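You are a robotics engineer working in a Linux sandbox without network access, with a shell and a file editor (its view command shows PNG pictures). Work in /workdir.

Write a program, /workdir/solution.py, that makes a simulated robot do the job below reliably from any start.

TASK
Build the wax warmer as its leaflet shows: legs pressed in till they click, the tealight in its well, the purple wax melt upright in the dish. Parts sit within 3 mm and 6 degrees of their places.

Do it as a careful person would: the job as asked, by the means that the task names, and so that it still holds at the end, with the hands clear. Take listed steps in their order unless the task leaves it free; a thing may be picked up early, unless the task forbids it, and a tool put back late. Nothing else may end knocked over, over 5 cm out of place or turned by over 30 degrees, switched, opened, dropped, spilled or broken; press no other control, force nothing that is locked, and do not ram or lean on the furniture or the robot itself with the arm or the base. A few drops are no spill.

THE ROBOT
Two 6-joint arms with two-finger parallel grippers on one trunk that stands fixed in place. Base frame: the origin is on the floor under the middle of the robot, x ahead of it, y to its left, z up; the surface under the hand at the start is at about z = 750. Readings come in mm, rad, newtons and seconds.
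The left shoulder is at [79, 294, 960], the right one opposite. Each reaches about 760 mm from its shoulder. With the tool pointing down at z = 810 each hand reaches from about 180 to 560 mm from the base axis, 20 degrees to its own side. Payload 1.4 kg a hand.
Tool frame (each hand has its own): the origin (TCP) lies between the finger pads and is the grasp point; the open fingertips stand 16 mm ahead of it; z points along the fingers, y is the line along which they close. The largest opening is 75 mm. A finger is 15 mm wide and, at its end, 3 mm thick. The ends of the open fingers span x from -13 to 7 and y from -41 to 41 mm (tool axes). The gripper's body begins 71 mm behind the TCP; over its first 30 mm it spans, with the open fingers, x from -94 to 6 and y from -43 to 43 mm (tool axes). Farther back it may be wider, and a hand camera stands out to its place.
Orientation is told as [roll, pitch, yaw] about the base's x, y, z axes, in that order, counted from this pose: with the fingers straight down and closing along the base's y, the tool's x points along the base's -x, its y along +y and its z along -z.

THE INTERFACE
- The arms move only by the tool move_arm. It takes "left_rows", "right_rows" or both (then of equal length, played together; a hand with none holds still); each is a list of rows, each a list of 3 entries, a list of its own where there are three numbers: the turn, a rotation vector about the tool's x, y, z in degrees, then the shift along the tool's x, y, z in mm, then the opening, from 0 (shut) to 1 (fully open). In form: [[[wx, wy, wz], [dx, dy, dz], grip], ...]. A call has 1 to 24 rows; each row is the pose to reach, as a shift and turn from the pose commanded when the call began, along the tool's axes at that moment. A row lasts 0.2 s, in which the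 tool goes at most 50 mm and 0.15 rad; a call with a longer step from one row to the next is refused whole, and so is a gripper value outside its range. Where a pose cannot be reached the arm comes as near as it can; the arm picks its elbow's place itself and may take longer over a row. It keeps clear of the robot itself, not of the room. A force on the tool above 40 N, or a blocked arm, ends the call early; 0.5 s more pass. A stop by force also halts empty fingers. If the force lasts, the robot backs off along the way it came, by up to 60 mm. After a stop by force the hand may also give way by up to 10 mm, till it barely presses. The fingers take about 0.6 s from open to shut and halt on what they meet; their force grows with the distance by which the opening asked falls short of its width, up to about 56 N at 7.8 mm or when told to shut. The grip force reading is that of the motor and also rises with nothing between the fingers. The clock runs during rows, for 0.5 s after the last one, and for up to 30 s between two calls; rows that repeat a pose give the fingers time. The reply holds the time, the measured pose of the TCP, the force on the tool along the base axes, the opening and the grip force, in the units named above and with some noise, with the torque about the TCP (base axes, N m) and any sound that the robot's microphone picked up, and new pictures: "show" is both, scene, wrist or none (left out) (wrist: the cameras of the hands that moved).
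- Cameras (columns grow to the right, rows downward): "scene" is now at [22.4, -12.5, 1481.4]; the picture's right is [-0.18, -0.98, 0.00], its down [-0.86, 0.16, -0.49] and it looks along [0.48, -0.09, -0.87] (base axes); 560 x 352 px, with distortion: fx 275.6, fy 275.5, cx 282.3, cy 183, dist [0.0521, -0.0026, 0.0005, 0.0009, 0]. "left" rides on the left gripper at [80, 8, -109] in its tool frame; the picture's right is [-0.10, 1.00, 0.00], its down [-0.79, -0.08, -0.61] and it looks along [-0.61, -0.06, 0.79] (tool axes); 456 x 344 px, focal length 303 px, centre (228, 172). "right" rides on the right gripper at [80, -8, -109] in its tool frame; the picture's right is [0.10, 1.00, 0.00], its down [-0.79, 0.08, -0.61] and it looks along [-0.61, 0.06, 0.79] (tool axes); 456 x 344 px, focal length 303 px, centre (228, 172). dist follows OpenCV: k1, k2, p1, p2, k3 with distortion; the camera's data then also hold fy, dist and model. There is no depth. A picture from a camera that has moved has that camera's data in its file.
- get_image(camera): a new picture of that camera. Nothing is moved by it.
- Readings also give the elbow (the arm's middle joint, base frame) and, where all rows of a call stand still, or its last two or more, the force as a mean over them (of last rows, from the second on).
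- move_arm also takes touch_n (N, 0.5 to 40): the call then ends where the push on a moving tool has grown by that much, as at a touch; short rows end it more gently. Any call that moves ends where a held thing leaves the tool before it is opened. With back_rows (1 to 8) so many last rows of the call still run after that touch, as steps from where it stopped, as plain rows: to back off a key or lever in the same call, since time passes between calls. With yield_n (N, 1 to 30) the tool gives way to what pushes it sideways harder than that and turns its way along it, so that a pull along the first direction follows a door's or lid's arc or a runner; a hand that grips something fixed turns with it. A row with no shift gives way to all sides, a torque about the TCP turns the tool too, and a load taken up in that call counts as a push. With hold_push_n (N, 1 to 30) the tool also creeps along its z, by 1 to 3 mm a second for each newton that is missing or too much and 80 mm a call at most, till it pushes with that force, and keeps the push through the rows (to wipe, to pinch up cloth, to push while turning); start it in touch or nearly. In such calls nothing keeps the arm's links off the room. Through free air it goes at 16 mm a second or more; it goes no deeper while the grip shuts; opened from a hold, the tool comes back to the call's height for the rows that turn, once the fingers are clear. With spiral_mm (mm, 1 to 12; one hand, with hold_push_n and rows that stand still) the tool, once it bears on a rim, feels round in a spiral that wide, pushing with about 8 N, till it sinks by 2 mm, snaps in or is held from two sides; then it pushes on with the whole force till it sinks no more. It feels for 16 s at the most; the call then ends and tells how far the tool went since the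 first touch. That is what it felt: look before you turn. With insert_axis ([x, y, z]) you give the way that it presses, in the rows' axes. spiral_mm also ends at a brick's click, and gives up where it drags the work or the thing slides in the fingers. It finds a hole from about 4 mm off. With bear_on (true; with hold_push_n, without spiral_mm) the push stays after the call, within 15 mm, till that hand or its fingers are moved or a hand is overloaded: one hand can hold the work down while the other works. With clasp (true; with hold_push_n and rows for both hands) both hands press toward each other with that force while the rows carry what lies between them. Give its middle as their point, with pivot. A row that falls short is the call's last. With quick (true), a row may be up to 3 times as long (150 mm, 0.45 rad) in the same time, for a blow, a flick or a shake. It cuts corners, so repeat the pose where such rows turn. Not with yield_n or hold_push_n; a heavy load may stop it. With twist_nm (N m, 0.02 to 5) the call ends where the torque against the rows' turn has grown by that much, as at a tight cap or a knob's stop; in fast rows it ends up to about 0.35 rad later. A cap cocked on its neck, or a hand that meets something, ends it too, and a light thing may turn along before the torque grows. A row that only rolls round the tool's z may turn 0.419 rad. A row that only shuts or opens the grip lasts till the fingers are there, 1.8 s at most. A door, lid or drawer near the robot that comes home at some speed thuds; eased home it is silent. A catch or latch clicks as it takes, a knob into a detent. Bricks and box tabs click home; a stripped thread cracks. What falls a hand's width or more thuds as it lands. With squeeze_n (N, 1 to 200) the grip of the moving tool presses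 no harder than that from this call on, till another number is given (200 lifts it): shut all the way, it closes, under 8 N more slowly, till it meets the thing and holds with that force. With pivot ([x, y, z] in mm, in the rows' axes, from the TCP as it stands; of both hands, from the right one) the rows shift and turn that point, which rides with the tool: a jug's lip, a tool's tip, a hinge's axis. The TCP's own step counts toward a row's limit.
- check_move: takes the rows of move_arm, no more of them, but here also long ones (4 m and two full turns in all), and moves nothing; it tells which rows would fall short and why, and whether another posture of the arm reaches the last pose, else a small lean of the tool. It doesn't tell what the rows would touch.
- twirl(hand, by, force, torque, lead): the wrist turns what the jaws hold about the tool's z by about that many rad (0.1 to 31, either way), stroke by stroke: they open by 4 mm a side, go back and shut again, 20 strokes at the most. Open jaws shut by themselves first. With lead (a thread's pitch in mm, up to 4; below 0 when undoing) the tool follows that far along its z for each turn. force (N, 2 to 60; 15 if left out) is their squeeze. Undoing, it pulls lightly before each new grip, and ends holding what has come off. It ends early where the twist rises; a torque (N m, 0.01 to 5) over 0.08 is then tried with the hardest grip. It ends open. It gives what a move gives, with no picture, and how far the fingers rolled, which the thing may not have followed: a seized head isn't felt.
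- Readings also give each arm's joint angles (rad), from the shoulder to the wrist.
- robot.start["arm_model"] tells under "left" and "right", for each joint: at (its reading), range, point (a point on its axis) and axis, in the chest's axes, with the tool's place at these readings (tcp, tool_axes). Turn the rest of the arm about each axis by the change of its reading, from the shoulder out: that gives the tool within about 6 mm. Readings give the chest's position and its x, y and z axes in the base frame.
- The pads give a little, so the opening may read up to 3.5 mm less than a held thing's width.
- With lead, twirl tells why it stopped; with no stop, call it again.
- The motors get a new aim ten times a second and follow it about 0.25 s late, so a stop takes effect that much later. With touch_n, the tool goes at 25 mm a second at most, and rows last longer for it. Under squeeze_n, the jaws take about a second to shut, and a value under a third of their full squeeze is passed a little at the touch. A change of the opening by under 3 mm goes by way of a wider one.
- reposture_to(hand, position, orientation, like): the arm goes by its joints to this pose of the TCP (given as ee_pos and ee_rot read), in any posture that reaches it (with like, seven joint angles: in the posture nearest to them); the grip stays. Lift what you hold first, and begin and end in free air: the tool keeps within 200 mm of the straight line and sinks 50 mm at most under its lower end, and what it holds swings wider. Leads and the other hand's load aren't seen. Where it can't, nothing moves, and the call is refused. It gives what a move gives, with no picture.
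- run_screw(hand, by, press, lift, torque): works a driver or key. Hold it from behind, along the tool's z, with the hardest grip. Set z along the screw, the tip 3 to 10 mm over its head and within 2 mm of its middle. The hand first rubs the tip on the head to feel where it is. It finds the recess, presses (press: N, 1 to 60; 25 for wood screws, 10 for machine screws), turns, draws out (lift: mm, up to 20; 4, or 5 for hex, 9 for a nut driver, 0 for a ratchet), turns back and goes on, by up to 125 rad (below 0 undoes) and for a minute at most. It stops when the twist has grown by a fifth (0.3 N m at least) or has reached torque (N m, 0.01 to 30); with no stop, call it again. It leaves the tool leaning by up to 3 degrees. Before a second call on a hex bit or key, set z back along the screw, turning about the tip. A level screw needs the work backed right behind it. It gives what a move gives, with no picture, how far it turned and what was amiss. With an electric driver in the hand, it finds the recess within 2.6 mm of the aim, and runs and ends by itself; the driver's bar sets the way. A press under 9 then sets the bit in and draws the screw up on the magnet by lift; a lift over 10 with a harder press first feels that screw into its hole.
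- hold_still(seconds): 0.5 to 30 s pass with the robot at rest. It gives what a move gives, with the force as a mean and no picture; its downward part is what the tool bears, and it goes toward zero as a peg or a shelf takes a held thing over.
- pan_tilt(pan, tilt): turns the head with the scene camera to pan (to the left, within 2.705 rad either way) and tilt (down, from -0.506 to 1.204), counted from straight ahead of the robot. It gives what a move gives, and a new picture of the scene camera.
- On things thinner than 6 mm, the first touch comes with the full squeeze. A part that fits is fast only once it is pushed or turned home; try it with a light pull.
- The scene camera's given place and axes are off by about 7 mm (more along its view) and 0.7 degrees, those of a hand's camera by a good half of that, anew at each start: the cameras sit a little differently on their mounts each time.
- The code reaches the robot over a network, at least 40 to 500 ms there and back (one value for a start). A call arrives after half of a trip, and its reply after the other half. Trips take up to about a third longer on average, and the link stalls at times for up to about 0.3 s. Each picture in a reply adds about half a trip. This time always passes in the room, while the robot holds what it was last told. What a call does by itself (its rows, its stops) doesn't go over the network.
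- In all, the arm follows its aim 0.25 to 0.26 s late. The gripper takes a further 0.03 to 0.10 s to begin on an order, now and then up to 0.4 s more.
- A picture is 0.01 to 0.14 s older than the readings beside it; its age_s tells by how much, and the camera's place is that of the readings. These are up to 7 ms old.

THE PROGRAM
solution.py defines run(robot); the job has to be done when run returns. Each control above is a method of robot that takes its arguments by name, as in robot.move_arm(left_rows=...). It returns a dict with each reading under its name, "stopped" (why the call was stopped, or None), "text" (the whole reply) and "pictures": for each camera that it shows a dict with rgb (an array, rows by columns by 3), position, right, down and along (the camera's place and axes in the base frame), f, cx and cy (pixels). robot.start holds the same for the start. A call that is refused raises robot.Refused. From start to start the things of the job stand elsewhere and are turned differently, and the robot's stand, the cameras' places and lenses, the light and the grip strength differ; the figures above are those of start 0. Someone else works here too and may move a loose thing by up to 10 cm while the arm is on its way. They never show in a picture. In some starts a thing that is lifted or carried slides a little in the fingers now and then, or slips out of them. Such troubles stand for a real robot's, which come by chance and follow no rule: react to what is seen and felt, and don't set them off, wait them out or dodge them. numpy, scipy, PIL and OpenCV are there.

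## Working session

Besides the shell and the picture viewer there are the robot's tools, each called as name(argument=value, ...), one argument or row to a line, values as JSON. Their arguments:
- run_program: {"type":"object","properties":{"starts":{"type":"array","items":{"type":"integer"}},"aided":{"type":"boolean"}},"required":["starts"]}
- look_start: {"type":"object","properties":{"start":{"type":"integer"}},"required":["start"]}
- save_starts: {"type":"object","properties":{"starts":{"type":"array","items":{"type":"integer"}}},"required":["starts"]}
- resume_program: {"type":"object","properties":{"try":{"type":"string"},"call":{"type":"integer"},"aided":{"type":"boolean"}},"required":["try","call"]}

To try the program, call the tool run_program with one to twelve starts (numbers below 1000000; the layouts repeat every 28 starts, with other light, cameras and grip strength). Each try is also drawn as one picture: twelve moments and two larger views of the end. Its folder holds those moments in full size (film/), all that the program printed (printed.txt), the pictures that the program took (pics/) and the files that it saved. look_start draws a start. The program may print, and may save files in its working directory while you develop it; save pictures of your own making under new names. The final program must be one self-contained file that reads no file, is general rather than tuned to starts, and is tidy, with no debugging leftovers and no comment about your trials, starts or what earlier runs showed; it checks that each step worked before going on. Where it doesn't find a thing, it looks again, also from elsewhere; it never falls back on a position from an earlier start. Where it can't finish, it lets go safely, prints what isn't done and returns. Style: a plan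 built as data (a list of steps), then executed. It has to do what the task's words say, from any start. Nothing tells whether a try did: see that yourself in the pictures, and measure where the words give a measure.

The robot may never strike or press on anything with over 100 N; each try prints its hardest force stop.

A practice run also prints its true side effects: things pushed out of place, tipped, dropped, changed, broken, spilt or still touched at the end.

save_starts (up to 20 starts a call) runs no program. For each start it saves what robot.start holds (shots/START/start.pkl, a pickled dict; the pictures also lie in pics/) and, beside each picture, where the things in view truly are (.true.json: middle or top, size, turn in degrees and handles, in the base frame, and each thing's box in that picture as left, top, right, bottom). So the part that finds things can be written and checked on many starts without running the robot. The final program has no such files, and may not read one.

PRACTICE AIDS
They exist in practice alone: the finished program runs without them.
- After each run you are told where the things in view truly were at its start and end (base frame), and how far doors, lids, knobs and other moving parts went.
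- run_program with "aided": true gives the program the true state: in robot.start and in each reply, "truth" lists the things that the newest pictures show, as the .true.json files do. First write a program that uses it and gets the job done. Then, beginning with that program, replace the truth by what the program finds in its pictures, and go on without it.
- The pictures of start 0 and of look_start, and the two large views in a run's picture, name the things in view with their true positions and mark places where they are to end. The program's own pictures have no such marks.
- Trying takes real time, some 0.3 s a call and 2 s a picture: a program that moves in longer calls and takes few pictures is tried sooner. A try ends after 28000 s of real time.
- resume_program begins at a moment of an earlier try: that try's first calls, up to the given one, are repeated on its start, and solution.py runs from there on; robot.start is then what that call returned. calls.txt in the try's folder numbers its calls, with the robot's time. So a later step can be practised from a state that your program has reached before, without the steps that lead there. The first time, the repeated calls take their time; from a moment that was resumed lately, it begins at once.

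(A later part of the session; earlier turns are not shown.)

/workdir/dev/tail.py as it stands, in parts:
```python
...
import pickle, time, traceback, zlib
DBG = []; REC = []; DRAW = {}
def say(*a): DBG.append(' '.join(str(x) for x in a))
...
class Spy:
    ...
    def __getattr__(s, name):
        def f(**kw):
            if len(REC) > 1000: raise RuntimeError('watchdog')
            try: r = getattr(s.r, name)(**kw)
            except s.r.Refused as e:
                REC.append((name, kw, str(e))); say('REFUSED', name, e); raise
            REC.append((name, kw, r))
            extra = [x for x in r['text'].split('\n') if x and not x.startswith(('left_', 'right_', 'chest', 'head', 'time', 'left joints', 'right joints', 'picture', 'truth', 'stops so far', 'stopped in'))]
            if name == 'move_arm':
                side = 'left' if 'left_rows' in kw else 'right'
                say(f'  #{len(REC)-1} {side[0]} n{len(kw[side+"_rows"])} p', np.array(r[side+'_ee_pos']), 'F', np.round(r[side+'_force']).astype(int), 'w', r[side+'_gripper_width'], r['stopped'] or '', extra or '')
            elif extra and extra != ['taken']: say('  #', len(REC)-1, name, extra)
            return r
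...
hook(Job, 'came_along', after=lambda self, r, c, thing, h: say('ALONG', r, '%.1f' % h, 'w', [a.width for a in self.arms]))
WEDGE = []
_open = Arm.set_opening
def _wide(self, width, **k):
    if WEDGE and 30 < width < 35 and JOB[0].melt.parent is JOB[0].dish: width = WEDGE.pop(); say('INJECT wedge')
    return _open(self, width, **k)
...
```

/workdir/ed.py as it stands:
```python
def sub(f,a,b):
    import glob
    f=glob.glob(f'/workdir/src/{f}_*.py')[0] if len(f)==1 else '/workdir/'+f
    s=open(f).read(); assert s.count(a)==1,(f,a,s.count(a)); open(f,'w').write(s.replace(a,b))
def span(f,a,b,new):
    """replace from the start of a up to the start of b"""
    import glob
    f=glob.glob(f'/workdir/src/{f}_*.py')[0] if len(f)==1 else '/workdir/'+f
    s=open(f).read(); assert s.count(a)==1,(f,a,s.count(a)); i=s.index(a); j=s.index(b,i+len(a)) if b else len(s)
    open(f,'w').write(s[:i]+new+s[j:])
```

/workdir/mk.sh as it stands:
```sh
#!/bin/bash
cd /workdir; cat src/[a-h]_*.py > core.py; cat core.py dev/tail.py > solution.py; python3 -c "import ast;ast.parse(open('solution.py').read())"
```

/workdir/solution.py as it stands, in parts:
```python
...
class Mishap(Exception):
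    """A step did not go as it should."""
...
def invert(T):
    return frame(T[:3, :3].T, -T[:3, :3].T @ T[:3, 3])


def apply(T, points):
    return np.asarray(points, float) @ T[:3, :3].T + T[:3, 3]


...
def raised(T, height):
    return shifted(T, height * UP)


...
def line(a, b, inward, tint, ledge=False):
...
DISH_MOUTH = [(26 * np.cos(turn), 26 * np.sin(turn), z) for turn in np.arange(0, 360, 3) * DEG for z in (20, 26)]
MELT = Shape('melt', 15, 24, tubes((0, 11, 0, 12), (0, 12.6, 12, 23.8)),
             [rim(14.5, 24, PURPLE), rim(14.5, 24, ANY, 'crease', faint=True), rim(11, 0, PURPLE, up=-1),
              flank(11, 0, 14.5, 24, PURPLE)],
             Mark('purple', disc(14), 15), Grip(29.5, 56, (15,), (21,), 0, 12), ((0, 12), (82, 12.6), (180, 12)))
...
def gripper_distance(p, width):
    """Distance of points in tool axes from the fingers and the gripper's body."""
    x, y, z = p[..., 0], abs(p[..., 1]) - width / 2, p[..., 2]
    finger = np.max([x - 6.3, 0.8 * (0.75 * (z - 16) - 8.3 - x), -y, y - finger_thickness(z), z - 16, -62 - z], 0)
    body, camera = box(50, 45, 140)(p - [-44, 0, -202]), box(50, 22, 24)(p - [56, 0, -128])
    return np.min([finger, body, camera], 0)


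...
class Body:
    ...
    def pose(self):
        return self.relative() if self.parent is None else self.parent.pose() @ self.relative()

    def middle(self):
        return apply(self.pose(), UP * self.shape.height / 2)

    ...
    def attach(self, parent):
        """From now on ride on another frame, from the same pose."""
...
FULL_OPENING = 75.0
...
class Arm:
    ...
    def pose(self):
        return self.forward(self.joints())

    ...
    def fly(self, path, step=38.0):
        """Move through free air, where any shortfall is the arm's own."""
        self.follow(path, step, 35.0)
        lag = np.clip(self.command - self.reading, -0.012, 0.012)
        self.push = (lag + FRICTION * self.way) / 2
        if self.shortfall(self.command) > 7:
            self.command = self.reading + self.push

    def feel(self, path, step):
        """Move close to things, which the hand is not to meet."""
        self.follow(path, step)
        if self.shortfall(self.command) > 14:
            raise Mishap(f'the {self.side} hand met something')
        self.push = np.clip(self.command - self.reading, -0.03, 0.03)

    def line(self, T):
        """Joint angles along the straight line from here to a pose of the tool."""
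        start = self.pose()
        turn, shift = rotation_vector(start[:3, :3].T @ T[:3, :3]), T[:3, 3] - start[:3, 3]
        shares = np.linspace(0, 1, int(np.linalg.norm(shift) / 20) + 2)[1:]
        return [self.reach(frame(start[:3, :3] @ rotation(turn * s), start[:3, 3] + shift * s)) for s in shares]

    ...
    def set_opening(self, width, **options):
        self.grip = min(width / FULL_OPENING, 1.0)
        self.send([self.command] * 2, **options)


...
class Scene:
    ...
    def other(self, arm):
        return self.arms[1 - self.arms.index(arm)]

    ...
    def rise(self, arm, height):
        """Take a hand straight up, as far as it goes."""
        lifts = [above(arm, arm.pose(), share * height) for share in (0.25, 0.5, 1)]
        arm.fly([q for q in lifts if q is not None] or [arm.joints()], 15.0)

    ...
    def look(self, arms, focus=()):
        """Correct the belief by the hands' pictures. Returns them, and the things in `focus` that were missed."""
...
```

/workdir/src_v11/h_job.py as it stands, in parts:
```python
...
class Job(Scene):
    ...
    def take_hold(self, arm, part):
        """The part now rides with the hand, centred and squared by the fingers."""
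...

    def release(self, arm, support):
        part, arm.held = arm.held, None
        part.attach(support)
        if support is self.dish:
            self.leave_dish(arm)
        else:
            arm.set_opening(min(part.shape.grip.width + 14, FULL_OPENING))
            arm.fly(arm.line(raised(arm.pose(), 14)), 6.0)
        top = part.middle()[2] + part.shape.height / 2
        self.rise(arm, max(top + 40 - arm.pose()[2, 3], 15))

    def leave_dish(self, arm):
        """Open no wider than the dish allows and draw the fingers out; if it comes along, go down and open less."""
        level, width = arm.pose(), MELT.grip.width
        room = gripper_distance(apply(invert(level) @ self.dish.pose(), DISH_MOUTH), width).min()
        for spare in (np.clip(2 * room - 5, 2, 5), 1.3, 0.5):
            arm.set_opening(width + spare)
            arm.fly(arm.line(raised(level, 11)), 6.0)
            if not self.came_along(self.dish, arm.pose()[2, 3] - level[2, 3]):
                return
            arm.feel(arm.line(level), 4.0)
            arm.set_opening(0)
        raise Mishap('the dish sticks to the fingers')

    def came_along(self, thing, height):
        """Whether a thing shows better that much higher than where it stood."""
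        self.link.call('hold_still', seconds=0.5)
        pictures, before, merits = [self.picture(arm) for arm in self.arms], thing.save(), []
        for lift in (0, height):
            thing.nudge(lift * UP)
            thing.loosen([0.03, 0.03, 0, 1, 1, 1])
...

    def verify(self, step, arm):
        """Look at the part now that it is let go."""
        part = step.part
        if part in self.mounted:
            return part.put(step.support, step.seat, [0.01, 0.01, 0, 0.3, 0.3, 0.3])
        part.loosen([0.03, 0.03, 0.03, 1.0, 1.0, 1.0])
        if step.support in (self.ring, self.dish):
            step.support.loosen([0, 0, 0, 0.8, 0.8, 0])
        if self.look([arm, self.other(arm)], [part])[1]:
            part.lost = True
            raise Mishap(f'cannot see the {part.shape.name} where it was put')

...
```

View /workdir/v/a.png

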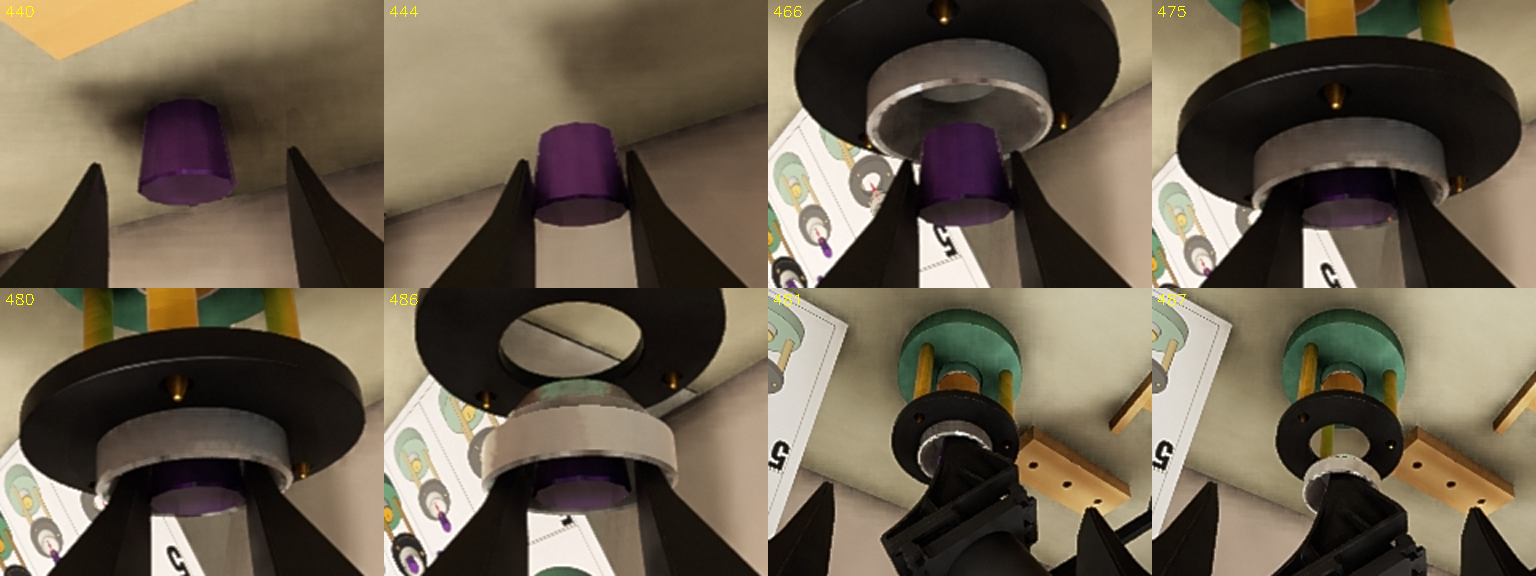

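```bash
cd /workdir; cat > /tmp/e.py <<'E'
from ed import *
span('h', '    def release(self, arm, support):', '    def verify(self, step, arm):', '''    def release(self, arm, support):
        part, arm.held = arm.held, None
        part.attach(support)
        if support is self.dish:
            self.leave_dish(arm)
        else:
            self.let_go(arm, part, 14)

    def let_go(self, arm, part, spare):
        """Open the fingers by so much more than the part's width, and take them up off it."""
        arm.set_opening(min(part.shape.grip.width + spare, FULL_OPENING))
        arm.fly(arm.line(raised(arm.pose(), 14)), 6.0)
        top = part.middle()[2] + part.shape.height / 2
        self.rise(arm, max(top + 40 - arm.pose()[2, 3], 15))

    def leave_dish(self, arm):
        """Open half as far as the dish allows. If it comes along with the melt in it, go back down and open less."""
        level = arm.pose()
        mouth = apply(invert(level) @ self.dish.pose(), DISH_MOUTH)
        room = sum(gripper_distance(mouth, MELT.grip.width + spare).min() > 0 for spare in range(10))
        for spare in (max(room / 2, 2), 1.5, 0.5):
            self.let_go(arm, self.melt, spare)
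            if not self.look([arm, self.other(arm)], [self.melt])[1]:
                return
            arm.feel(arm.line(raised(level, 1)), 5.0)
            arm.set_opening(0)
        self.take_hold(arm, self.melt)
        raise Mishap('the dish sticks to the fingers')

''')
E
python3 /tmp/e.py; grep -n "def verify" src/h_job.py; sed -i '/came_along/d; s/len(REC) > 1000/len(REC) > LIMIT/; s/^DBG = \[\]; REC/LIMIT = 1000; DBG = []; REC/' dev/tail.py; sed -i 's/30 < width < 35 and/31.2 < width < 35 and/' dev/tail.py
./mk.sh; sed -i 's/^WEDGE = \[\]/WEDGE = [49]/; s/^LIMIT = 1000/LIMIT = 580/' solution.py; grep -n "^WEDGE\|^LIMIT" solution.py; sed -n '/def release/,/def accept/p' src/h_job.py
```

```text
433:    def verify(self, step, arm):
2024:LIMIT = 580; DBG = []; REC = []; DRAW = {}
2102:WEDGE = [49]
    def release(self, arm, support):
        part, arm.held = arm.held, None
        part.attach(support)
        if support is self.dish:
            self.leave_dish(arm)
        else:
            self.let_go(arm, part, 14)

    def let_go(self, arm, part, spare):
        """Open the fingers by so much more than the part's width, and take them up off it."""
        arm.set_opening(min(part.shape.grip.width + spare, FULL_OPENING))
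        arm.fly(arm.line(raised(arm.pose(), 14)), 6.0)
        top = part.middle()[2] + part.shape.height / 2
        self.rise(arm, max(top + 40 - arm.pose()[2, 3], 15))

    def leave_dish(self, arm):
        """Open half as far as the dish allows. If it comes along with the melt in it, go back down and open less."""
        level = arm.pose()
        mouth = apply(invert(level) @ self.dish.pose(), DISH_MOUTH)
        room = sum(gripper_distance(mouth, MELT.grip.width + spare).min() > 0 for spare in range(10))
        for spare in (max(room / 2, 2), 1.5, 0.5):
            self.let_go(arm, self.melt, spare)
            if not self.look([arm, self.other(arm)], [self.melt])[1]:
                return
            arm.feel(arm.line(raised(level, 1)), 5.0)
            arm.set_opening(0)
        self.take_hold(arm, self.melt)
        raise Mishap('the dish sticks to the fingers')

    def verify(self, step, arm):
        """Look at the part now that it is let go."""
        part = step.part
        if part in self.mounted:
            return part.put(step.support, step.seat, [0.01, 0.01, 0, 0.3, 0.3, 0.3])
        part.loosen([0.03, 0.03, 0.03, 1.0, 1.0, 1.0])
        if step.support in (self.ring, self.dish):
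            step.support.loosen([0, 0, 0, 0.8, 0.8, 0])
        if self.look([arm, self.other(arm)], [part])[1]:
            part.lost = True
            raise Mishap(f'cannot see the {part.shape.name} where it was put')

    def accept(self, step):
```

run_program(
  starts=[46,47,48,52,53,54],
  aided=true,
)

```text
start 46: the program ran to its end; ended at 699 s after 454 calls; force stops 0; side effects: none; picture: runs/054_start46/film.png
truly, at the start (base frame, mm): warmer base middle [413.0, -100.0, 761.0], turned 114.0 degrees; beeswax tealight middle [346.0, -379.0, 758.0], turned -135.0 degrees; dish ring middle [388.0, 98.0, 768.0], turned -48.0 degrees; warmer dish middle [358.0, -255.0, 763.0], turned 3.0 degrees; wax melt middle [289.0, -103.0, 762.0], turned 153.0 degrees; warmer leg middle [542.0, 129.0, 810.0], turned 117.0 degrees; warmer leg middle [565.0, 85.0, 810.0], turned 117.0 degrees; warmer leg middle [587.0, 40.0, 810.0], turned 117.0 degrees; ring rest middle [388.0, 98.0, 757.0], turned -68.0 degrees; leg block middle [565.0, 85.0, 761.0], turned -63.0 degrees; wax warmer leaflet middle [516.0, -402.0, 883.0], turned -88.0 degrees; pin block middle [230.0, 470.0, 767.0], turned -90.0 degrees
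truly, at the end (base frame, mm): warmer base middle [413.0, -100.0, 761.0], turned 114.0 degrees; beeswax tealight middle [414.0, -100.0, 775.0], turned -82.0 degrees; dish ring middle [414.0, -101.0, 851.0], turned -126.0 degrees; warmer dish middle [415.0, -101.0, 854.0], turned 22.0 degrees; wax melt middle [414.0, -100.0, 858.0], turned 163.0 degrees; warmer leg middle [418.0, -59.0, 810.0], turned 94.0 degrees; warmer leg middle [376.0, -117.0, 810.0], turned 64.0 degrees; wick pin middle [229.0, 471.0, 807.0], turned 90.0 degrees; pin block middle [230.0, 470.0, 767.0], turned -90.0 degrees; ball mould leaflet middle [438.0, 610.0, 883.0], turned -90.0 degrees; wax warmer leaflet middle [516.0, -402.0, 883.0], turned -88.0 degrees; mould tube middle [318.0, -877.0, 809.0], turned 90.0 degrees

start 47: the program ran to its end; ended at 934 s after 447 calls; force stops 0; side effects: none; picture: runs/054_start47/film.png
truly, at the start (base frame, mm): warmer base middle [345.0, -39.0, 761.0], turned -97.0 degrees; beeswax tealight middle [477.0, -23.0, 758.0], turned -72.0 degrees; dish ring middle [292.0, 139.0, 768.0], turned -81.0 degrees; warmer dish middle [275.0, -165.0, 763.0], turned -158.0 degrees; wax melt middle [369.0, 256.0, 762.0], turned -36.0 degrees; warmer leg middle [437.0, 207.0, 810.0], turned 98.0 degrees; warmer leg middle [443.0, 157.0, 810.0], turned 98.0 degrees; warmer leg middle [450.0, 108.0, 810.0], turned 98.0 degrees; ring rest middle [292.0, 139.0, 757.0], turned -101.0 degrees; leg block middle [443.0, 157.0, 761.0], turned -82.0 degrees; pin block middle [180.0, 520.0, 767.0], turned -90.0 degrees; wax warmer leaflet middle [461.0, -343.0, 883.0], turned -86.0 degrees; clamp ring middle [50.0, 535.0, 767.0], turned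 90.0 degrees; ball mould leaflet middle [389.0, 660.0, 883.0], turned -90.0 degrees
truly, at the end (base frame, mm): warmer base middle [345.0, -39.0, 761.0], turned -97.0 degrees; dish ring middle [346.0, -39.0, 851.0], turned -97.0 degrees; warmer dish middle [346.0, -37.0, 854.0], turned -144.0 degrees; wax melt middle [346.0, -38.0, 858.0], turned -71.0 degrees; warmer leg middle [320.0, -72.0, 810.0], turned 52.0 degrees; warmer leg middle [329.0, -2.0, 810.0], turned 123.0 degrees; wick pin middle [179.0, 521.0, 807.0], turned 90.0 degrees; pin block middle [180.0, 520.0, 767.0], turned -90.0 degrees; ball mould leaflet middle [389.0, 660.0, 883.0], turned -90.0 degrees; clamp ring middle [50.0, 535.0, 767.0], turned 90.0 degrees; upper mould half middle [20.0, 650.0, 774.0], turned 90.0 degrees; mould tube middle [212.0, -827.0, 809.0], turned 90.0 degrees; wax warmer leaflet middle [461.0, -343.0, 883.0], turned -86.0 degrees; mould tube middle [268.0, -827.0, 809.0], turned 90.0 degrees; mould tube middle [212.0, -883.0, 809.0], turned 90.0 degrees; mould tube middle [268.0, -883.0, 809.0], turned 90.0 degrees

start 48: the program ran to its end; ended at 662 s after 426 calls; force stops 0; side effects: none; picture: runs/054_start48/film.png
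truly, at the start (base frame, mm): warmer base middle [462.0, -8.0, 761.0], turned 23.0 degrees; beeswax tealight middle [290.0, 47.0, 758.0], turned -138.0 degrees; dish ring middle [290.0, 179.0, 768.0], turned -95.0 degrees; warmer dish middle [308.0, -72.0, 763.0], turned -33.0 degrees; wax melt middle [224.0, -26.0, 762.0], turned -59.0 degrees; warmer leg middle [427.0, 227.0, 810.0], turned 101.0 degrees; warmer leg middle [436.0, 178.0, 810.0], turned 101.0 degrees; warmer leg middle [446.0, 129.0, 810.0], turned 101.0 degrees; ring rest middle [290.0, 179.0, 757.0], turned -115.0 degrees; leg block middle [436.0, 178.0, 761.0], turned -79.0 degrees; wax warmer leaflet middle [494.0, -310.0, 883.0], turned -90.0 degrees
truly, at the end (base frame, mm): warmer base middle [462.0, -8.0, 761.0], turned 23.0 degrees; beeswax tealight middle [462.0, -8.0, 775.0], turned -125.0 degrees; dish ring middle [462.0, -7.0, 851.0], turned -97.0 degrees; warmer dish middle [462.0, -6.0, 854.0], turned -41.0 degrees; wax melt middle [462.0, -6.0, 858.0], turned 65.0 degrees; warmer leg middle [437.0, -41.0, 810.0], turned 34.0 degrees; warmer leg middle [446.0, 30.0, 810.0], turned 133.0 degrees; wick pin middle [179.0, 571.0, 807.0], turned 90.0 degrees; pin block middle [180.0, 570.0, 767.0], turned -90.0 degrees; clamp ring middle [50.0, 585.0, 767.0], turned 90.0 degrees; ball mould leaflet middle [388.0, 710.0, 883.0], turned -90.0 degrees; mould tube middle [212.0, -777.0, 809.0], turned 90.0 degrees; mould tube middle [268.0, -777.0, 809.0], turned 90.0 degrees; upper mould half middle [20.0, 700.0, 774.0], turned 90.0 degrees; mould tube middle [212.0, -833.0, 809.0], turned 90.0 degrees; mould tube middle [268.0, -833.0, 809.0], turned 90.0 degrees

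start 52: the program ran to its end; ended at 1116 s after 580 calls; force stops 0; side effects: none; picture: runs/054_start52/film.png
truly, at the start (base frame, mm): warmer base middle [366.0, -94.0, 761.0], turned -157.0 degrees; beeswax tealight middle [251.0, -107.0, 758.0], turned -49.0 degrees; dish ring middle [314.0, 88.0, 768.0], turned -83.0 degrees; warmer dish middle [300.0, -237.0, 763.0], turned -61.0 degrees; wax melt middle [528.0, 23.0, 762.0], turned -65.0 degrees; warmer leg middle [427.0, 163.0, 810.0], turned 103.0 degrees; warmer leg middle [438.0, 114.0, 810.0], turned 103.0 degrees; warmer leg middle [449.0, 65.0, 810.0], turned 103.0 degrees; ring rest middle [314.0, 88.0, 757.0], turned -103.0 degrees; leg block middle [438.0, 114.0, 761.0], turned -77.0 degrees; wax warmer leaflet middle [475.0, -411.0, 883.0], turned -89.0 degrees; pin block middle [180.0, 470.0, 767.0], turned -90.0 degrees
truly, at the end (base frame, mm): warmer base middle [367.0, -94.0, 761.0], turned -157.0 degrees; beeswax tealight middle [367.0, -94.0, 775.0], turned -34.0 degrees; dish ring middle [364.0, -94.0, 851.0], turned -157.0 degrees; warmer dish middle [368.0, -86.0, 865.0], turned -58.0 degrees; wax melt middle [361.0, -95.0, 863.0], turned -40.0 degrees; warmer leg middle [325.0, -89.0, 810.0], turned 67.0 degrees; warmer leg middle [382.0, -132.0, 810.0], turned 122.0 degrees; warmer leg middle [390.0, -61.0, 810.0], turned 92.0 degrees; wick pin middle [179.0, 471.0, 807.0], turned 90.0 degrees; ring rest middle [315.0, 88.0, 757.0], turned -103.0 degrees; pin block middle [180.0, 470.0, 767.0], turned -90.0 degrees; leg block middle [437.0, 114.0, 761.0], turned -77.0 degrees; ball mould leaflet middle [389.0, 610.0, 883.0], turned -90.0 degrees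; clamp ring middle [50.0, 485.0, 767.0], turned 90.0 degrees; upper mould half middle [20.0, 600.0, 774.0], turned 90.0 degrees; wax warmer leaflet middle [475.0, -411.0, 883.0], turned -89.0 degrees
cannot see the melt where it was put; trying again
watchdog')
                         ^^^^^^^^^^^^^^^^^^^^^^^^^^^^^^
RuntimeError: watchdog

start 53: the program ran to its end; ended at 787 s after 439 calls; force stops 0; side effects: none; picture: runs/054_start53/film.png
truly, at the start (base frame, mm): warmer base middle [401.0, -37.0, 761.0], turned -116.0 degrees; beeswax tealight middle [287.0, -184.0, 758.0], turned -179.0 degrees; dish ring middle [250.0, 170.0, 768.0], turned -95.0 degrees; warmer dish middle [251.0, -307.0, 763.0], turned 0.0 degrees; wax melt middle [289.0, 50.0, 762.0], turned 84.0 degrees; warmer leg middle [400.0, 220.0, 810.0], turned 89.0 degrees; warmer leg middle [399.0, 170.0, 810.0], turned 89.0 degrees; warmer leg middle [399.0, 120.0, 810.0], turned 89.0 degrees; leg block middle [399.0, 170.0, 761.0], turned -91.0 degrees; ring rest middle [250.0, 170.0, 757.0], turned -115.0 degrees; wax warmer leaflet middle [440.0, -356.0, 883.0], turned -89.0 degrees; wick pin middle [129.0, 521.0, 807.0], turned 90.0 degrees; pin block middle [130.0, 520.0, 767.0], turned -90.0 degrees
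truly, at the end (base frame, mm): warmer base middle [401.0, -37.0, 761.0], turned -117.0 degrees; beeswax tealight middle [402.0, -37.0, 775.0], turned -166.0 degrees; dish ring middle [402.0, -37.0, 851.0], turned -117.0 degrees; warmer dish middle [401.0, -36.0, 854.0], turned 38.0 degrees; wax melt middle [402.0, -38.0, 858.0], turned 59.0 degrees; warmer leg middle [367.0, -60.0, 810.0], turned 35.0 degrees; warmer leg middle [399.0, 4.0, 810.0], turned 74.0 degrees; pin block middle [130.0, 520.0, 767.0], turned -90.0 degrees; ball mould leaflet middle [339.0, 660.0, 883.0], turned -90.0 degrees; clamp ring middle [0.0, 535.0, 767.0], turned 90.0 degrees; wax warmer leaflet middle [440.0, -356.0, 883.0], turned -89.0 degrees; upper mould half middle [-30.0, 650.0, 774.0], turned 90.0 degrees; mould tube middle [162.0, -827.0, 809.0], turned 90.0 degrees; mould tube middle [218.0, -827.0, 809.0], turned 90.0 degrees; lower mould half middle [-10.0, 770.0, 770.0], turned 90.0 degrees; mould tube middle [162.0, -883.0, 809.0], turned 90.0 degrees
the dish is not where it was; trying again

start 54: the program ran to its end; ended at 908 s after 496 calls; force stops 0; side effects: none; picture: runs/054_start54/film.png
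truly, at the start (base frame, mm): warmer base middle [491.0, -55.0, 761.0], turned -163.0 degrees; beeswax tealight middle [308.0, -71.0, 758.0], turned -173.0 degrees; dish ring middle [334.0, 81.0, 768.0], turned -82.0 degrees; warmer dish middle [359.0, -422.0, 763.0], turned 52.0 degrees; wax melt middle [297.0, -209.0, 762.0], turned 130.0 degrees; warmer leg middle [537.0, 168.0, 810.0], turned 107.0 degrees; warmer leg middle [551.0, 120.0, 810.0], turned 107.0 degrees; warmer leg middle [566.0, 72.0, 810.0], turned 107.0 degrees; ring rest middle [334.0, 81.0, 757.0], turned -102.0 degrees; leg block middle [551.0, 120.0, 761.0], turned -73.0 degrees; wax warmer leaflet middle [544.0, -360.0, 883.0], turned -90.0 degrees
truly, at the end (base frame, mm): warmer base middle [491.0, -54.0, 761.0], turned -162.0 degrees; beeswax tealight middle [491.0, -55.0, 775.0], turned 176.0 degrees; dish ring middle [492.0, -53.0, 851.0], turned -43.0 degrees; warmer dish middle [493.0, -52.0, 854.0], turned 99.0 degrees; wax melt middle [493.0, -53.0, 858.0], turned 140.0 degrees; warmer leg middle [519.0, -24.0, 810.0], turned 138.0 degrees; warmer leg middle [452.0, -45.0, 810.0], turned 87.0 degrees; wick pin middle [229.0, 521.0, 807.0], turned 90.0 degrees; pin block middle [230.0, 520.0, 767.0], turned -90.0 degrees; ball mould leaflet middle [439.0, 660.0, 883.0], turned -90.0 degrees; mould tube middle [262.0, -827.0, 809.0], turned 90.0 degrees; mould tube middle [318.0, -827.0, 809.0], turned 90.0 degrees; mould tube middle [262.0, -883.0, 809.0], turned 90.0 degrees
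```

```bash
cd /workdir; for r in runs/054_start{46,47,48,53,54}; do echo == $r; grep -B2 -A30 "INJECT wedge" $r/dbg.txt | sed '/^back_off/,$d' | cut -c1-150; done; r=runs/054_start52; echo == $r; grep -B2 -A75 "INJECT wedge" $r/dbg.txt | cut -c1-170
```

```text
== runs/054_start46
  = off [0.4 0.3 1.1] tilt 0.4 in hand [10.2 -0.2 30.1] -29.1
release cpu 60
INJECT wedge
  #440 l n2 p [413.7 -96.6 885.1] F [1 0 2] w 48.7  
  #441 l n8 p [415.1 -96.  903.9] F [0 0 0] w 48.7  
  #442 l n2 p [415.5 -95.7 918.9] F [-1  1 -1] w 48.7  
  pic #444 l melt(62 86 d1.3)
  pic #445 r melt(25 76 d1.2)
  = off [0.7 0.  0.6] tilt 0.7
  pic #447 l melt(60 83 d0.8)
  pic #448 r melt(24 81 d0.9)
  = off [ 0.5  0.1 -0.5] tilt 1.4
== runs/054_start47
  = off [ 0.7 -0.2  0.3] tilt 0.8 in hand [ 8.2  0.2 29.8] -26.3
release cpu 219
INJECT wedge
  #425 l n2 p [344.1 -38.8 878.6] F [-1  0  2] w 41.5  
  #426 l n6 p [344.1 -38.9 892.8] F [ 0  0 -1] w 41.5  
  #427 l n2 p [342.2 -37.4 909.8] F [ 0  0 -1] w 41.5  
  pic #429 l melt!(59 0 d0.0)
  pic #430 r melt!(24 0 d0.0)
  = off [ 0.7 -0.2  0.3] tilt 0.8
  #431 l n12 p [343.1 -38.7 878.8] F [0 0 1] w 42.0  
  #432 l n2 p [343.6 -38.4 875.7] F [-1  0  0] w 28.7  
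  #433 l n2 p [343.5 -38.4 875.7] F [0 0 0] w 30.8  
  #434 l n5 p [345.3 -39.7 891.8] F [ 0  1 -1] w 30.8  
  #435 l n2 p [345.1 -39.1 913.3] F [ 0 -1 -1] w 30.8  
  pic #437 l melt(61 86 d1.6)
  pic #438 r melt(25 81 d0.7)
  = off [0.4 0.1 0.2] tilt 0.7
  pic #440 l melt(61 86 d0.4)
  pic #441 r melt(25 88 d0.5)
  = off [ 0.5  0.2 -0.6] tilt 0.4
== runs/054_start48
  = off [-0.3  0.1  2. ] tilt 0.2 in hand [10.1 -0.2 27.4] -28.7
release cpu 67
INJECT wedge
  #406 l n2 p [463.    2.3 870.9] F [0 0 1] w 41.6  
  #407 l n6 p [462.1   3.8 882.9] F [ 1  0 -1] w 41.9  
  #408 l n3 p [462.2   4.4 908.8] F [-2  1 -1] w 41.9  
  pic #410 l melt!(66 0 d0.0)
  pic #411 r melt!(27 6 d0.0)
  = off [-0.3  0.1  2. ] tilt 0.2
  #412 l n13 p [461.9   3.3 871.8] F [0 0 0] w 42.0  
  #413 l n2 p [462.4   3.4 870. ] F [1 0 2] w 28.4  
  #414 l n2 p [462.2   3.7 869. ] F [0 0 0] w 31.4  
  #415 l n5 p [463.9   3.9 883.9] F [ 0 -1 -1] w 31.4  
  #416 l n3 p [465.2   4.2 907.6] F [-1  0 -1] w 31.4  
  pic #418 l melt(67 88 d3.7)
  pic #419 r melt(27 88 d1.4)
  = off [-0.5  0.3  1.7] tilt 0.0
  pic #421 l melt(65 83 d0.3)
  pic #422 r melt(27 82 d0.6)
  = off [-0.6  0.6  0.3] tilt 0.6
== runs/054_start53
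  = off [ 0.7 -0.1  0.9] tilt 0.9 in hand [ 7.  0. 29.] -24.5
release cpu 150
INJECT wedge
  #426 r n2 p [401.7 -37.4 878.8] F [0 0 2] w 43.8  
  #427 r n6 p [403.6 -37.  895.5] F [-1  0  0] w 48.6  
  #428 r n2 p [404.2 -37.7 911.6] F [1 0 0] w 48.6  
  pic #430 r melt(65 81 d1.6)
  pic #431 l melt(23 93 d2.1)
  = off [ 0.7 -1.2 -1.4] tilt 0.5
  pic #433 r melt(62 86 d0.6)
  pic #434 l melt(23 93 d0.6)
  = off [ 0.8 -1.1 -1.4] tilt 1.0
== runs/054_start54
  = off [0.3 0.7 0.7] tilt 0.2 in hand [ 6.8  0.2 26.4] -28.6
release cpu 55
INJECT wedge
  #414 l n2 p [486.  -57.  880.9] F [-1 -1  2] w 38.8  
  #415 l n7 p [485.2 -56.1 896.8] F [ 2 -1  0] w 39.0  
  #416 l n2 p [483.3 -55.7 914.3] F [-1  2 -2] w 39.0  
  pic #418 l melt!(57 2 d0.0)
  pic #419 r melt!(27 0 d0.0)
  = off [0.3 0.7 0.7] tilt 0.2
  #420 l n13 p [486.2 -55.7 881. ] F [-1  0  2] w 39.2  
  #421 l n2 p [485.3 -53.9 875. ] F [-1  0  0] w 28.4  
  #422 l n2 p [485.9 -55.  876.8] F [-1  1  0] w 30.9  
  #423 l n5 p [486.9 -52.9 888.8] F [1 0 0] w 30.9  
  #424 l n3 p [486.9 -51.7 918. ] F [0 0 0] w 30.9  
  pic #426 l melt(54 97 d2.9)
  pic #427 r melt(27 71 d2.2)
  = off [ 0.8  2.5 -0.9] tilt 0.8
  pic #429 l melt(54 100 d0.2)
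  pic #430 r melt(27 65 d0.2)
  = off [ 0.3  2.2 -0.8] tilt 0.8
  #431 l n12 p [ 266.9  130.6 1058.2] F [ 0  1 -1] w 30.9  
  #432 l n20 p [ 206.5  527.5 1057.8] F [1 0 0] w 30.9  
  #433 r n6 p [ 287.7 -191.9 1050.8] F [ 0 -2 -1] w 74.9  
  #434 r n19 p [ 176.3 -521.8 1057.1] F [0 1 1] w 74.9  
GRASP melt in the dish left pitch 30 h 32 head -32 q [0.7 0.8 1.1 0.7 1.6 0.1] to [496.6 -39.1 846.4] cpu 58
pick cpu 58
  #435 l n2 p [ 205.7  527.1 1057.6] F [1 0 0] w 35.9  
  #436 l n24 p [ 507.8   -1.6 1080.1] F [-2  2 -1] w 35.9  
  #437 l n8 p [484.4 -56.3 968.3] F [ 1 -1  1] w 35.9  
  #438 l n1 p [483.1 -57.  951.6] F [-2  2 -1] w 35.9  
  pic #440 l melt(51 97 d1.2)
  = off [ 0.2  1.9 -0.9] tilt 0.9
  #441 l n3 p [486.5 -57.4 914.9] F [ 1 -1  0] w 35.9  
== runs/054_start52
  = off [-0.3  0.7  0.4] tilt 0.2 in hand [11.9  1.7 27.6] -37.0
release cpu 76
INJECT wedge
  #427 l n2 p [369.5 -84.6 875. ] F [0 0 0] w 43.4  
  #428 l n6 p [369.2 -84.8 890.3] F [ 1 -2 -1] w 43.4  
  #429 l n2 p [368.4 -82.6 903.7] F [ 0  1 -2] w 43.6  
  pic #431 l melt!(57 8 d0.0)
  pic #432 r melt!(31 19 d0.0)
  = off [-0.3  0.7  0.4] tilt 0.2
  #433 l n12 p [374.9 -84.9 882.7] F [0 0 0] w 49.0  
  #434 l n2 p [383.7 -90.5 888.7] F [1 0 1] w 12.5   lag [  6  12  18  47 -15   4]
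  #435 l n2 p [378.7 -84.3 883.1] F [0 0 0] w 31.5   lag [  6  14   7  25 -16   4]
  #436 l n6 p [374.6 -82.2 893. ] F [1 0 0] w 31.5  
  #437 l n2 p [374.7 -81.1 906.2] F [0 1 0] w 31.5  
  pic #439 l melt(56 0 d8.1)
  pic #440 r melt(29 79 d8.2)
  = off [-8.   3.1 -0.1] tilt 10.3
  pic #442 l melt!(55 14 d0.0)
  pic #443 r melt!(29 74 d0.0)
  = off [-8.   3.2 -0.1] tilt 10.3
MISHAP cannot see the melt where it was put
back_off cpu 78
survey cpu 78
  #444 l n11 p [ 221.7  107.2 1052.8] F [ 0 -1  0] w 31.5  
  #445 l n23 p [ 187.5  520.1 1054.3] F [-1  0 -1] w 31.5  
  #446 r n14 p [ 311.5 -275.9 1053.3] F [ 0  0 -1] w 72.2  
  #447 r n14 p [ 186.5 -518.3 1055.1] F [-1  0  0] w 72.2  
  pic #448 s base(21 95 d0.0) leg b(17 88 d0.0)
find cpu 78
  pic #449 s [purple 0.93 0.00] [None 0.39 0.37]
identify at [385.5 -99.4 849.6] 0
  #450 r n20 p [ 339.8 -126.9  927.5] F [1 1 0] w 72.2  
  #451 l n2 p [ 187.2  520.5 1055. ] F [0 0 0] w 74.6  
  #452 l n24 p [ 252.3   68.4 1020.7] F [ 1 -2  0] w 74.6  
  #453 l n2 p [270.8  46.9 995.7] F [0 0 2] w 74.6  
  pic #455 r base(16 94 d0.9) leg b(18 94 d0.7) ring!(137 31 d0.0) dish!(155 45 d0.0) teali(23 92 d0.1) leg(25 60 d0.1) leg!(29 31 d0.0) melt!(45 27 d0.0) melt(46 55 d1.2
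  pic #456 l base(50 92 d2.9) ring(133 71 d1.0) dish(93 74 d1.6) teali(30 95 d0.1) leg(24 96 d0.3) leg(29 100 d0.2) melt!(26 19 d0.0) melt!(26 19 d0.0)
  WEIGH melt merit 0.0 middle [370.5 -93.4 858.4] tilt 10 dir -18 on dish cpu 80
identify at [376.5 -94.3 846.7] -17
  #457 l n4 p [ 224.2  107.  1055.5] F [0 0 1] w 74.6  
  #458 l n23 p [ 186.   516.2 1051.8] F [ 1 -1 -1] w 74.6  
  #459 r n6 p [ 276.6 -168.  1055.8] F [0 0 1] w 72.2  
  #460 r n19 p [ 186.  -515.  1054.6] F [ 0  0 -1] w 72.2  
  #461 r n20 p [ 333.9 -120.6  926.6] F [0 0 0] w 72.2  
  #462 l n24 p [ 268.5   50.2 1013. ] F [ 1 -1  0] w 74.6  
  #463 l n1 p [267.5  52.3 993.5] F [ 1 -1  1] w 74.6  
  pic #465 r base(18 94 d0.5) leg b(20 80 d0.4) ring!(135 29 d0.0) dish!(156 38 d0.0) teali(24 92 d0.1) leg(23 65 d0.1) leg!(30 47 d0.0) melt(49 82 d1.1) melt(47 66 d0.8)
  pic #466 l base(51 96 d2.8) ring(119 85 d1.1) dish(90 69 d0.2) teali(30 100 d0.1) leg(24 100 d0.2) leg(28 96 d0.2) melt(24 7 d1.1) melt!(25 6 d0.0)
  WEIGH melt merit 1.8 middle [374.4 -91.6 858.1] tilt 27 dir 7 on None cpu 83
identify at [ 385. -638.  765.] 0
  #467 l n4 p [ 223.   110.5 1055.5] F [-1  2 -2] w 74.6  
  #468 l n23 p [ 189.5  521.4 1053.4] F [ 0  0 -1] w 74.6  
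  #469 r n6 p [ 274.4 -164.1 1055.9] F [0 0 0] w 72.2  
  #470 r n20 p [ 186.4 -518.6 1052.8] F [ 0  0 -1] w 72.2  
  #471 r n9 p [ 328.6 -575.9  874.6] F [0 0 1] w 72.2  
  pic #473 r 
  WEIGH melt merit 0.0 middle [374.4 -91.6 858.1] tilt 27 dir 7 on None cpu 84
identify at [ 292. -635.  765.] 0
  #474 r n9 p [ 237.9 -478.1 1056.9] F [1 0 0] w 72.2  
  #475 r n3 p [ 186.9 -518.4 1052.2] F [0 0 1] w 72.2  
  #476 r n9 p [ 263.3 -590.7  844.1] F [ 0 -1  1] w 72.2  
  pic #478 r 
  WEIGH melt merit -2.0 middle [374.4 -91.6 858.1] tilt 27 dir 7 on None cpu 85
identify at [ 241. -638.  765.] 0
  #479 r n9 p [ 204.1 -507.2 1056.2] F [-1  1 -2] w 72.2  
  #480 r n1 p [ 184.9 -521.1 1053.8] F [1 1 0] w 72.2  
  #481 r n9 p [ 217.6 -589.   844.9] F [0 0 1] w 72.2  
  pic #483 r 
  WEIGH melt merit -2.0 middle [374.4 -91.6 858.1] tilt 27 dir 7 on None cpu 87
  #484 r n9 p [ 182.1 -520.8 1055. ] F [ 1  0 -1] w 72.2  
  #485 r n20 p [ 299.8 -138.9  911.7] F [ 0  0 -1] w 72.2  
  pic #487 r base(48 100 d0.4) leg b!(25 44 d0.0) ring!(131 40 d0.0) dish!(147 33 d0.0) teali(27 100 d0.1) leg(25 96 d0.3) leg(35 69 d0.3) [purple 0.30 0.00] [None 0.78 0
identify at [394.4 -90.  854.8] 0
  #488 r n6 p [ 271.9 -160.5 1054.6] F [1 0 2] w 72.2  
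  #489 r n20 p [ 186.5 -515.9 1056.9] F [-1  1 -2] w 72.2  
  #490 r n21 p [ 348.9 -115.7  932.3] F [1 0 1] w 72.2  
  #491 l n24 p [ 259.2   77.1 1021.7] F [-1  0  1] w 74.6  
  #492 l n2 p [277.8  56.3 998.8] F [0 0 0] w 74.6  
```

```bash
cd /workdir; cp -r src src_v12; cat src/a_geometry.py src/f_plan.py
```

```text
"""Build the wax warmer: tealight, three legs, ring, dish and melt on the base.

The arms are soft and their readings are some degrees off, so one Kalman filter holds the errors of
the arms and cameras together with the poses of all things, and every picture corrects it through
the outlines of the known shapes. One hand carries a part while the other watches from the side.
Lengths are in mm, angles in rad.
"""
import re
from collections import namedtuple
from dataclasses import dataclass
from functools import lru_cache
from itertools import chain, product

import cv2
import numpy as np

TABLE = 750.0
UP = np.array([0.0, 0.0, 1.0])
DEG = np.pi / 180


class Mishap(Exception):
    """A step did not go as it should."""


SETBACKS = (Mishap, ArithmeticError, LookupError, ValueError, cv2.error)


# ---------------------------------------------------------------- geometry

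def unit(v):
    return v / np.maximum(np.linalg.norm(v, axis=-1, keepdims=True), 1e-9)


def wrap(angle, period=2 * np.pi):
    return (angle + period / 2) % period - period / 2


def rotation(vector):
    return cv2.Rodrigues(np.array(vector, float))[0]


def rotation_vector(R):
    axis = np.array([R[2, 1] - R[1, 2], R[0, 2] - R[2, 0], R[1, 0] - R[0, 1]])
    return unit(axis) * np.arctan2(np.linalg.norm(axis), np.trace(R) - 1)


def rx(angle):
    c, s = np.cos(angle), np.sin(angle)
    return np.array([[1, 0, 0], [0, c, -s], [0, s, c]])


def ry(angle):
    c, s = np.cos(angle), np.sin(angle)
    return np.array([[c, 0, s], [0, 1, 0], [-s, 0, c]])


def rz(angle):
    c, s = np.cos(angle), np.sin(angle)
    return np.array([[c, -s, 0], [s, c, 0], [0, 0, 1]])


def frame(R=np.eye(3), position=(0, 0, 0)):
    T = np.eye(4)
    T[:3, :3], T[:3, 3] = R, position
    return T


def invert(T):
    return frame(T[:3, :3].T, -T[:3, :3].T @ T[:3, 3])


def apply(T, points):
    return np.asarray(points, float) @ T[:3, :3].T + T[:3, 3]


def shifted(T, shift):
    return frame(T[:3, :3], T[:3, 3] + shift)


def raised(T, height):
    return shifted(T, height * UP)


def yaw_of(T):
    return np.arctan2(T[1, 0], T[0, 0])


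def bearing_of(T):
    """The way that the z axis leans."""
    return np.arctan2(T[1, 2], T[0, 2])


def tilt_of(T):
    return np.arccos(np.clip(T[2, 2], -1, 1))


def apart(A, B):
    """How far two poses differ, with a turn counted at 30 mm from their origins."""
    return np.linalg.norm((A - B) * [30, 30, 30, 1])


def adjoint(T):
    """Takes a small turn and shift in the axes of T to a twist about the origin."""
    R, p = T[:3, :3], T[:3, 3]
    return np.block([[R, np.zeros((3, 3))], [np.cross(p, R.T).T, R]])


# ---------------------------------------------------------------- choosing poses and ways

TIP_CORNERS = np.array([[6.3, 0, 16], [-8.3, 0, 16]])
STRETCHED = 0.95                                     # below this the elbow follows small moves poorly
DROOP = 25.0                                         # how much lower than believed a hand may pass over the leaflet
SPINS = np.array([frame(rz(spin * DEG)) for spin in range(0, 360, 10)])


def heading_of(T):
    return np.arctan2(-T[0, 1], T[1, 1])


def hold_poses(grip):
    """Poses of the tool in the axes of a part that it grips, by kind and by spin; and the pitch of each kind."""
    poses, pitches = [], []
    for pitch, side in product(np.arange(-175, 181, 5), (1, -1) if grip.offset else (1,)):
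        R = ry(pitch * DEG) @ TOOL_DOWN
        lowest = ((TIP_CORNERS - ANCHOR) @ R[2]).min()
        for height in np.subtract(grip.tips, lowest) if abs(pitch) <= 65 else grip.waists:
            poses.append(frame(R, [0, side * grip.offset, height] - R @ ANCHOR))
            pitches.append(pitch)
    return SPINS @ np.array(poses)[:, None], np.array(pitches)


def opening_for(shape, T):
    """How far to open the fingers for a part at T: less between the walls of the dish, or for one on its side."""
    if shape is MELT and T[2, 3] > TABLE + 60:
        return shape.grip.width + 6
    return shape.grip.opening if tilt_of(T) < 0.8 else min(1.3 * shape.grip.width + 6.5, FULL_OPENING)


def above(arm, T, height):
    """Joint angles with the tool that much higher, leaning forward where it must."""
    heading = arm.heading_to(T[:3, 3])
    for lean in np.arange(0, 50, 4) * DEG:
        R = rz(heading) @ ry(-lean) @ rz(-heading) @ T[:3, :3]
        q = arm.inverse(frame(R, T[:3, 3] + height * UP), 0.05)
        if q is not None and q[2] > STRETCHED - 0.2:
            return q
    return None


def tucked(arm, q):
    return np.r_[q[0], arm.park[1:]]


def comfortable(q):
    """The nearest posture that keeps off the ends of the joints' ranges, and off a stretched elbow."""
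    return np.clip(q, np.r_[-1.3, LOWEST[1], STRETCHED - 0.25, LOWEST[3:]] + 0.05, np.r_[1.3, HIGHEST[1:]] - 0.05)


def bends(start, goal):
    """Postures for a detour, where the shoulder's swing lags behind the other joints or runs ahead of them."""
    shares = [np.r_[swing, [rest] * 5] for swing, rest in ((0, 1), (1, 0), (1.25, 0.25), (1.5, 0.5))]
    return [q for q in start + (goal - start) * shares if abs(q[0]) < 1.25]


def strain(q):
    """How awkward a posture is."""
    margin = min((q - LOWEST).min(), (HIGHEST - q).min())
    return 12 * abs(q[4] - np.pi / 2) + 5 * abs(q[5]) + 150 * max(0.2 - margin, 0) + 400 * max(STRETCHED - q[2], 0)


class Room:
    """What one arm has to keep clear of, as believed now."""

    def __init__(self, arm, other, things, corner):
        self.arm, self.other, self.corner = arm, other.spheres(other.joints(), other.width)[:2], corner
        self.things = [(thing, invert(thing.pose())) for thing in things if thing is not arm.held]
        self.load = apply(arm.held.relative(), arm.held.shape.hull) if arm.held else np.zeros((0, 3))
        self.apart = 38 + min(15 * (arm.snags + other.snags), 30)

    def gaps(self, centres, radii, but=None):
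        """For each sphere, its gap to the nearest thing other than `but`."""
        p = centres - self.corner
        table, wall = p[:, 2], -p[:, 0]
        next_table = np.minimum(np.maximum(720 - p[:, 1], p[:, 2] - 130), easel(p - [-200, 985, 0]))
        other = (np.linalg.norm(centres[:, None] - self.other[0], axis=2) - self.other[1]).min(1) - self.apart
        things = [thing.shape.distance(apply(T, centres)) for thing, T in self.things if thing is not but]
        return np.min([table, wall, next_table, other, *things], 0) - radii - self.arm.berth

    def clearance(self, q, width):
        """The least gap of the arm and its load to anything."""
        centres, radii, _ = self.arm.spheres(q, width)
        load = apply(self.arm.forward(q), self.load)
        centres, radii = np.vstack([centres, load]), np.r_[radii, np.zeros(len(load))]
        drooping = [(easel(apply(T, centres - DROOP * UP)) - radii)[centres[:, 2] > TABLE + LEAFLET.height]
                    for thing, T in self.things if thing.shape is LEAFLET]
        return min(np.concatenate([self.gaps(centres, radii), *drooping]).min(), self.arm.trunk_gap(q, width) + 10)

    def grip_gaps(self, q, width, part):
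        """The least gaps of the arm and of its fingertips to anything but the part that they are at."""
        centres, radii, tips = self.arm.spheres(q, width)
        gaps = self.gaps(centres, radii, part)
        return min(gaps[~tips].min(), self.arm.trunk_gap(q, width)), gaps[tips].min()

    def route(self, goal):
        """The shortest of some ways to a posture that keeps clear of everything, or None. A load is kept low."""
        arm, start, width = self.arm, self.arm.joints(), max(self.arm.width, 10)
        ends = [(arm.forward(q)[:3, 3], self.clearance(q, width)) for q in (start, goal)]
        margin, checked = 20 if arm.held else 30, {}

        def exits(q):
            lifts = [lift for lift in (above(arm, arm.forward(q), h) for h in (50, 110, 170)) if lift is not None]
            tuck = tucked(arm, q)
            return [[q], *([q, lift] for lift in lifts), [q, tuck], *([q, lift, tuck] for lift in lifts[1:2])]

        def spare(a, b):
            key = a.tobytes() + b.tobytes()
            if key not in checked:
                checked[key] = min(self.clearance(q, width) - min(margin, *(
                    gap - 3 + margin * np.linalg.norm(arm.forward(q)[:3, 3] - end) / 120 for end, gap in ends))
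                    for q in np.linspace(a, b, int(abs(b - a).max() / 0.05) + 2))
            return checked[key]

        def length(route):
            height = max(arm.forward(q)[2, 3] for q in route) if arm.held else 0
            return np.linalg.norm(np.diff(route, axis=0) * [2, 2, 2, 1, 1, 0.5], axis=1).sum() + 0.015 * height

        def least(route):
            return min(spare(a, b) for a, b in zip(route, route[1:]))

        def widened(route):
            """The route with its corners moved to where it has more room."""
            random = np.random.default_rng(0)
            route = route if len(route) > 2 else [start, (start + goal) / 2, goal]
            for _ in range(120):
                tight = np.argmin([spare(a, b) for a, b in zip(route, route[1:])])
                if least(route) < 0:
                    i = np.clip(tight + random.integers(2), 1, len(route) - 2)
                    corner = route[i] + random.standard_normal(6) * [0.08, 0.06, 0.08, 0.1, 0.1, 0.1]
                    route = max(route, [*route[:i], comfortable(corner), *route[i + 1:]], key=least)
            return route

        routes = []
        for out, back in product(exits(start), exits(goal)):
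            detours = [[q] for q in bends(out[-1], back[-1]) if arm.held]
            routes += [out + detour + back[::-1] for detour in [[], *detours]]
        for route in sorted(routes, key=length):
            if least(route) >= 0:
                return route[1:]
        drawn_in, roomiest = exits(start)[-1] + exits(goal)[-1][::-1], max(routes, key=least)
        choices = (roomiest, drawn_in) if arm.held else (drawn_in, roomiest)
        best = max(map(widened, choices), key=lambda route: min(least(route), -2))
        return best[1:] if least(best) > -12 else None

    def pose_cost(self, part, hand, width, slack):
        """What speaks against a pose of the hand at a part. The tips may lack `slack` of room."""
        q = self.arm.inverse(hand, 0.07)
        if q is None or q[2] < STRETCHED - 0.3 or self.arm.inverse(raised(hand, 35), 0.04) is None:
            return np.inf
        gap, tip_gap = self.grip_gaps(q, width, part)
        if gap < min(8 - slack, 6) or tip_gap < -slack:
            return np.inf
        for height in (35, 85):
            lifted = above(self.arm, hand, height)
            gap = -1 if lifted is None else min(gap, *self.grip_gaps(lifted, width, part))
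        return strain(q) + 600 / min(gap, 25) + 4 * max(8 - tip_gap, 0) if gap > 2 else np.inf

    def hold_costs(self, part, hands, width, slack):
        """The same for some poses to hold it in: the fingers point downward and close nearly level."""
        costs = np.full(hands.shape[:-2], np.inf)
        for index in zip(*np.nonzero((hands[..., 2, 2] < -0.41) & (abs(hands[..., 2, 1]) < 0.52))):
            costs[index] = self.pose_cost(part, hands[index], width, slack) + 100 * abs(hands[index][2, 1])
        return costs

    def vantage(self, target, heading, pitch, distance, solids, must_see):
        """The way to a free posture near the wished one from which the hand's camera sees a point, or None."""
        arm, mount = self.arm, self.arm.camera.relative()
        choices = []
        for turn, tilt, further in product(np.arange(-90, 91, 10), (-20, -10, 0, 10, 20), (0, 40, 90, 150)):
            R = rz(heading + turn * DEG) @ ry(pitch + tilt * DEG) @ TOOL_DOWN
            T = frame(R, target - R @ apply(mount, unit(np.array([0, -0.23, 1])) * (distance + further)))
            q = arm.inverse(T, 0.08)
            gap = 0 if q is None else self.clearance(q, FULL_OPENING)
            if gap > 18:
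                cost = 0.5 * abs(turn) + 0.8 * abs(tilt) + 0.25 * further + strain(q) + 1.5 * max(40 - gap, 0)
                if len(must_see):
                    cost += 70 * hidden(apply(T, mount[:3, 3]), np.array(must_see), solids).mean()
                choices.append((cost, q))
        postures = [q for _, q in sorted(choices, key=lambda choice: choice[0])]
        while postures:
            route = self.route(postures[0])
            if route:
                return route
            postures = [q for q in postures if abs(q - postures[0]).max() > 0.45]
        return None
```

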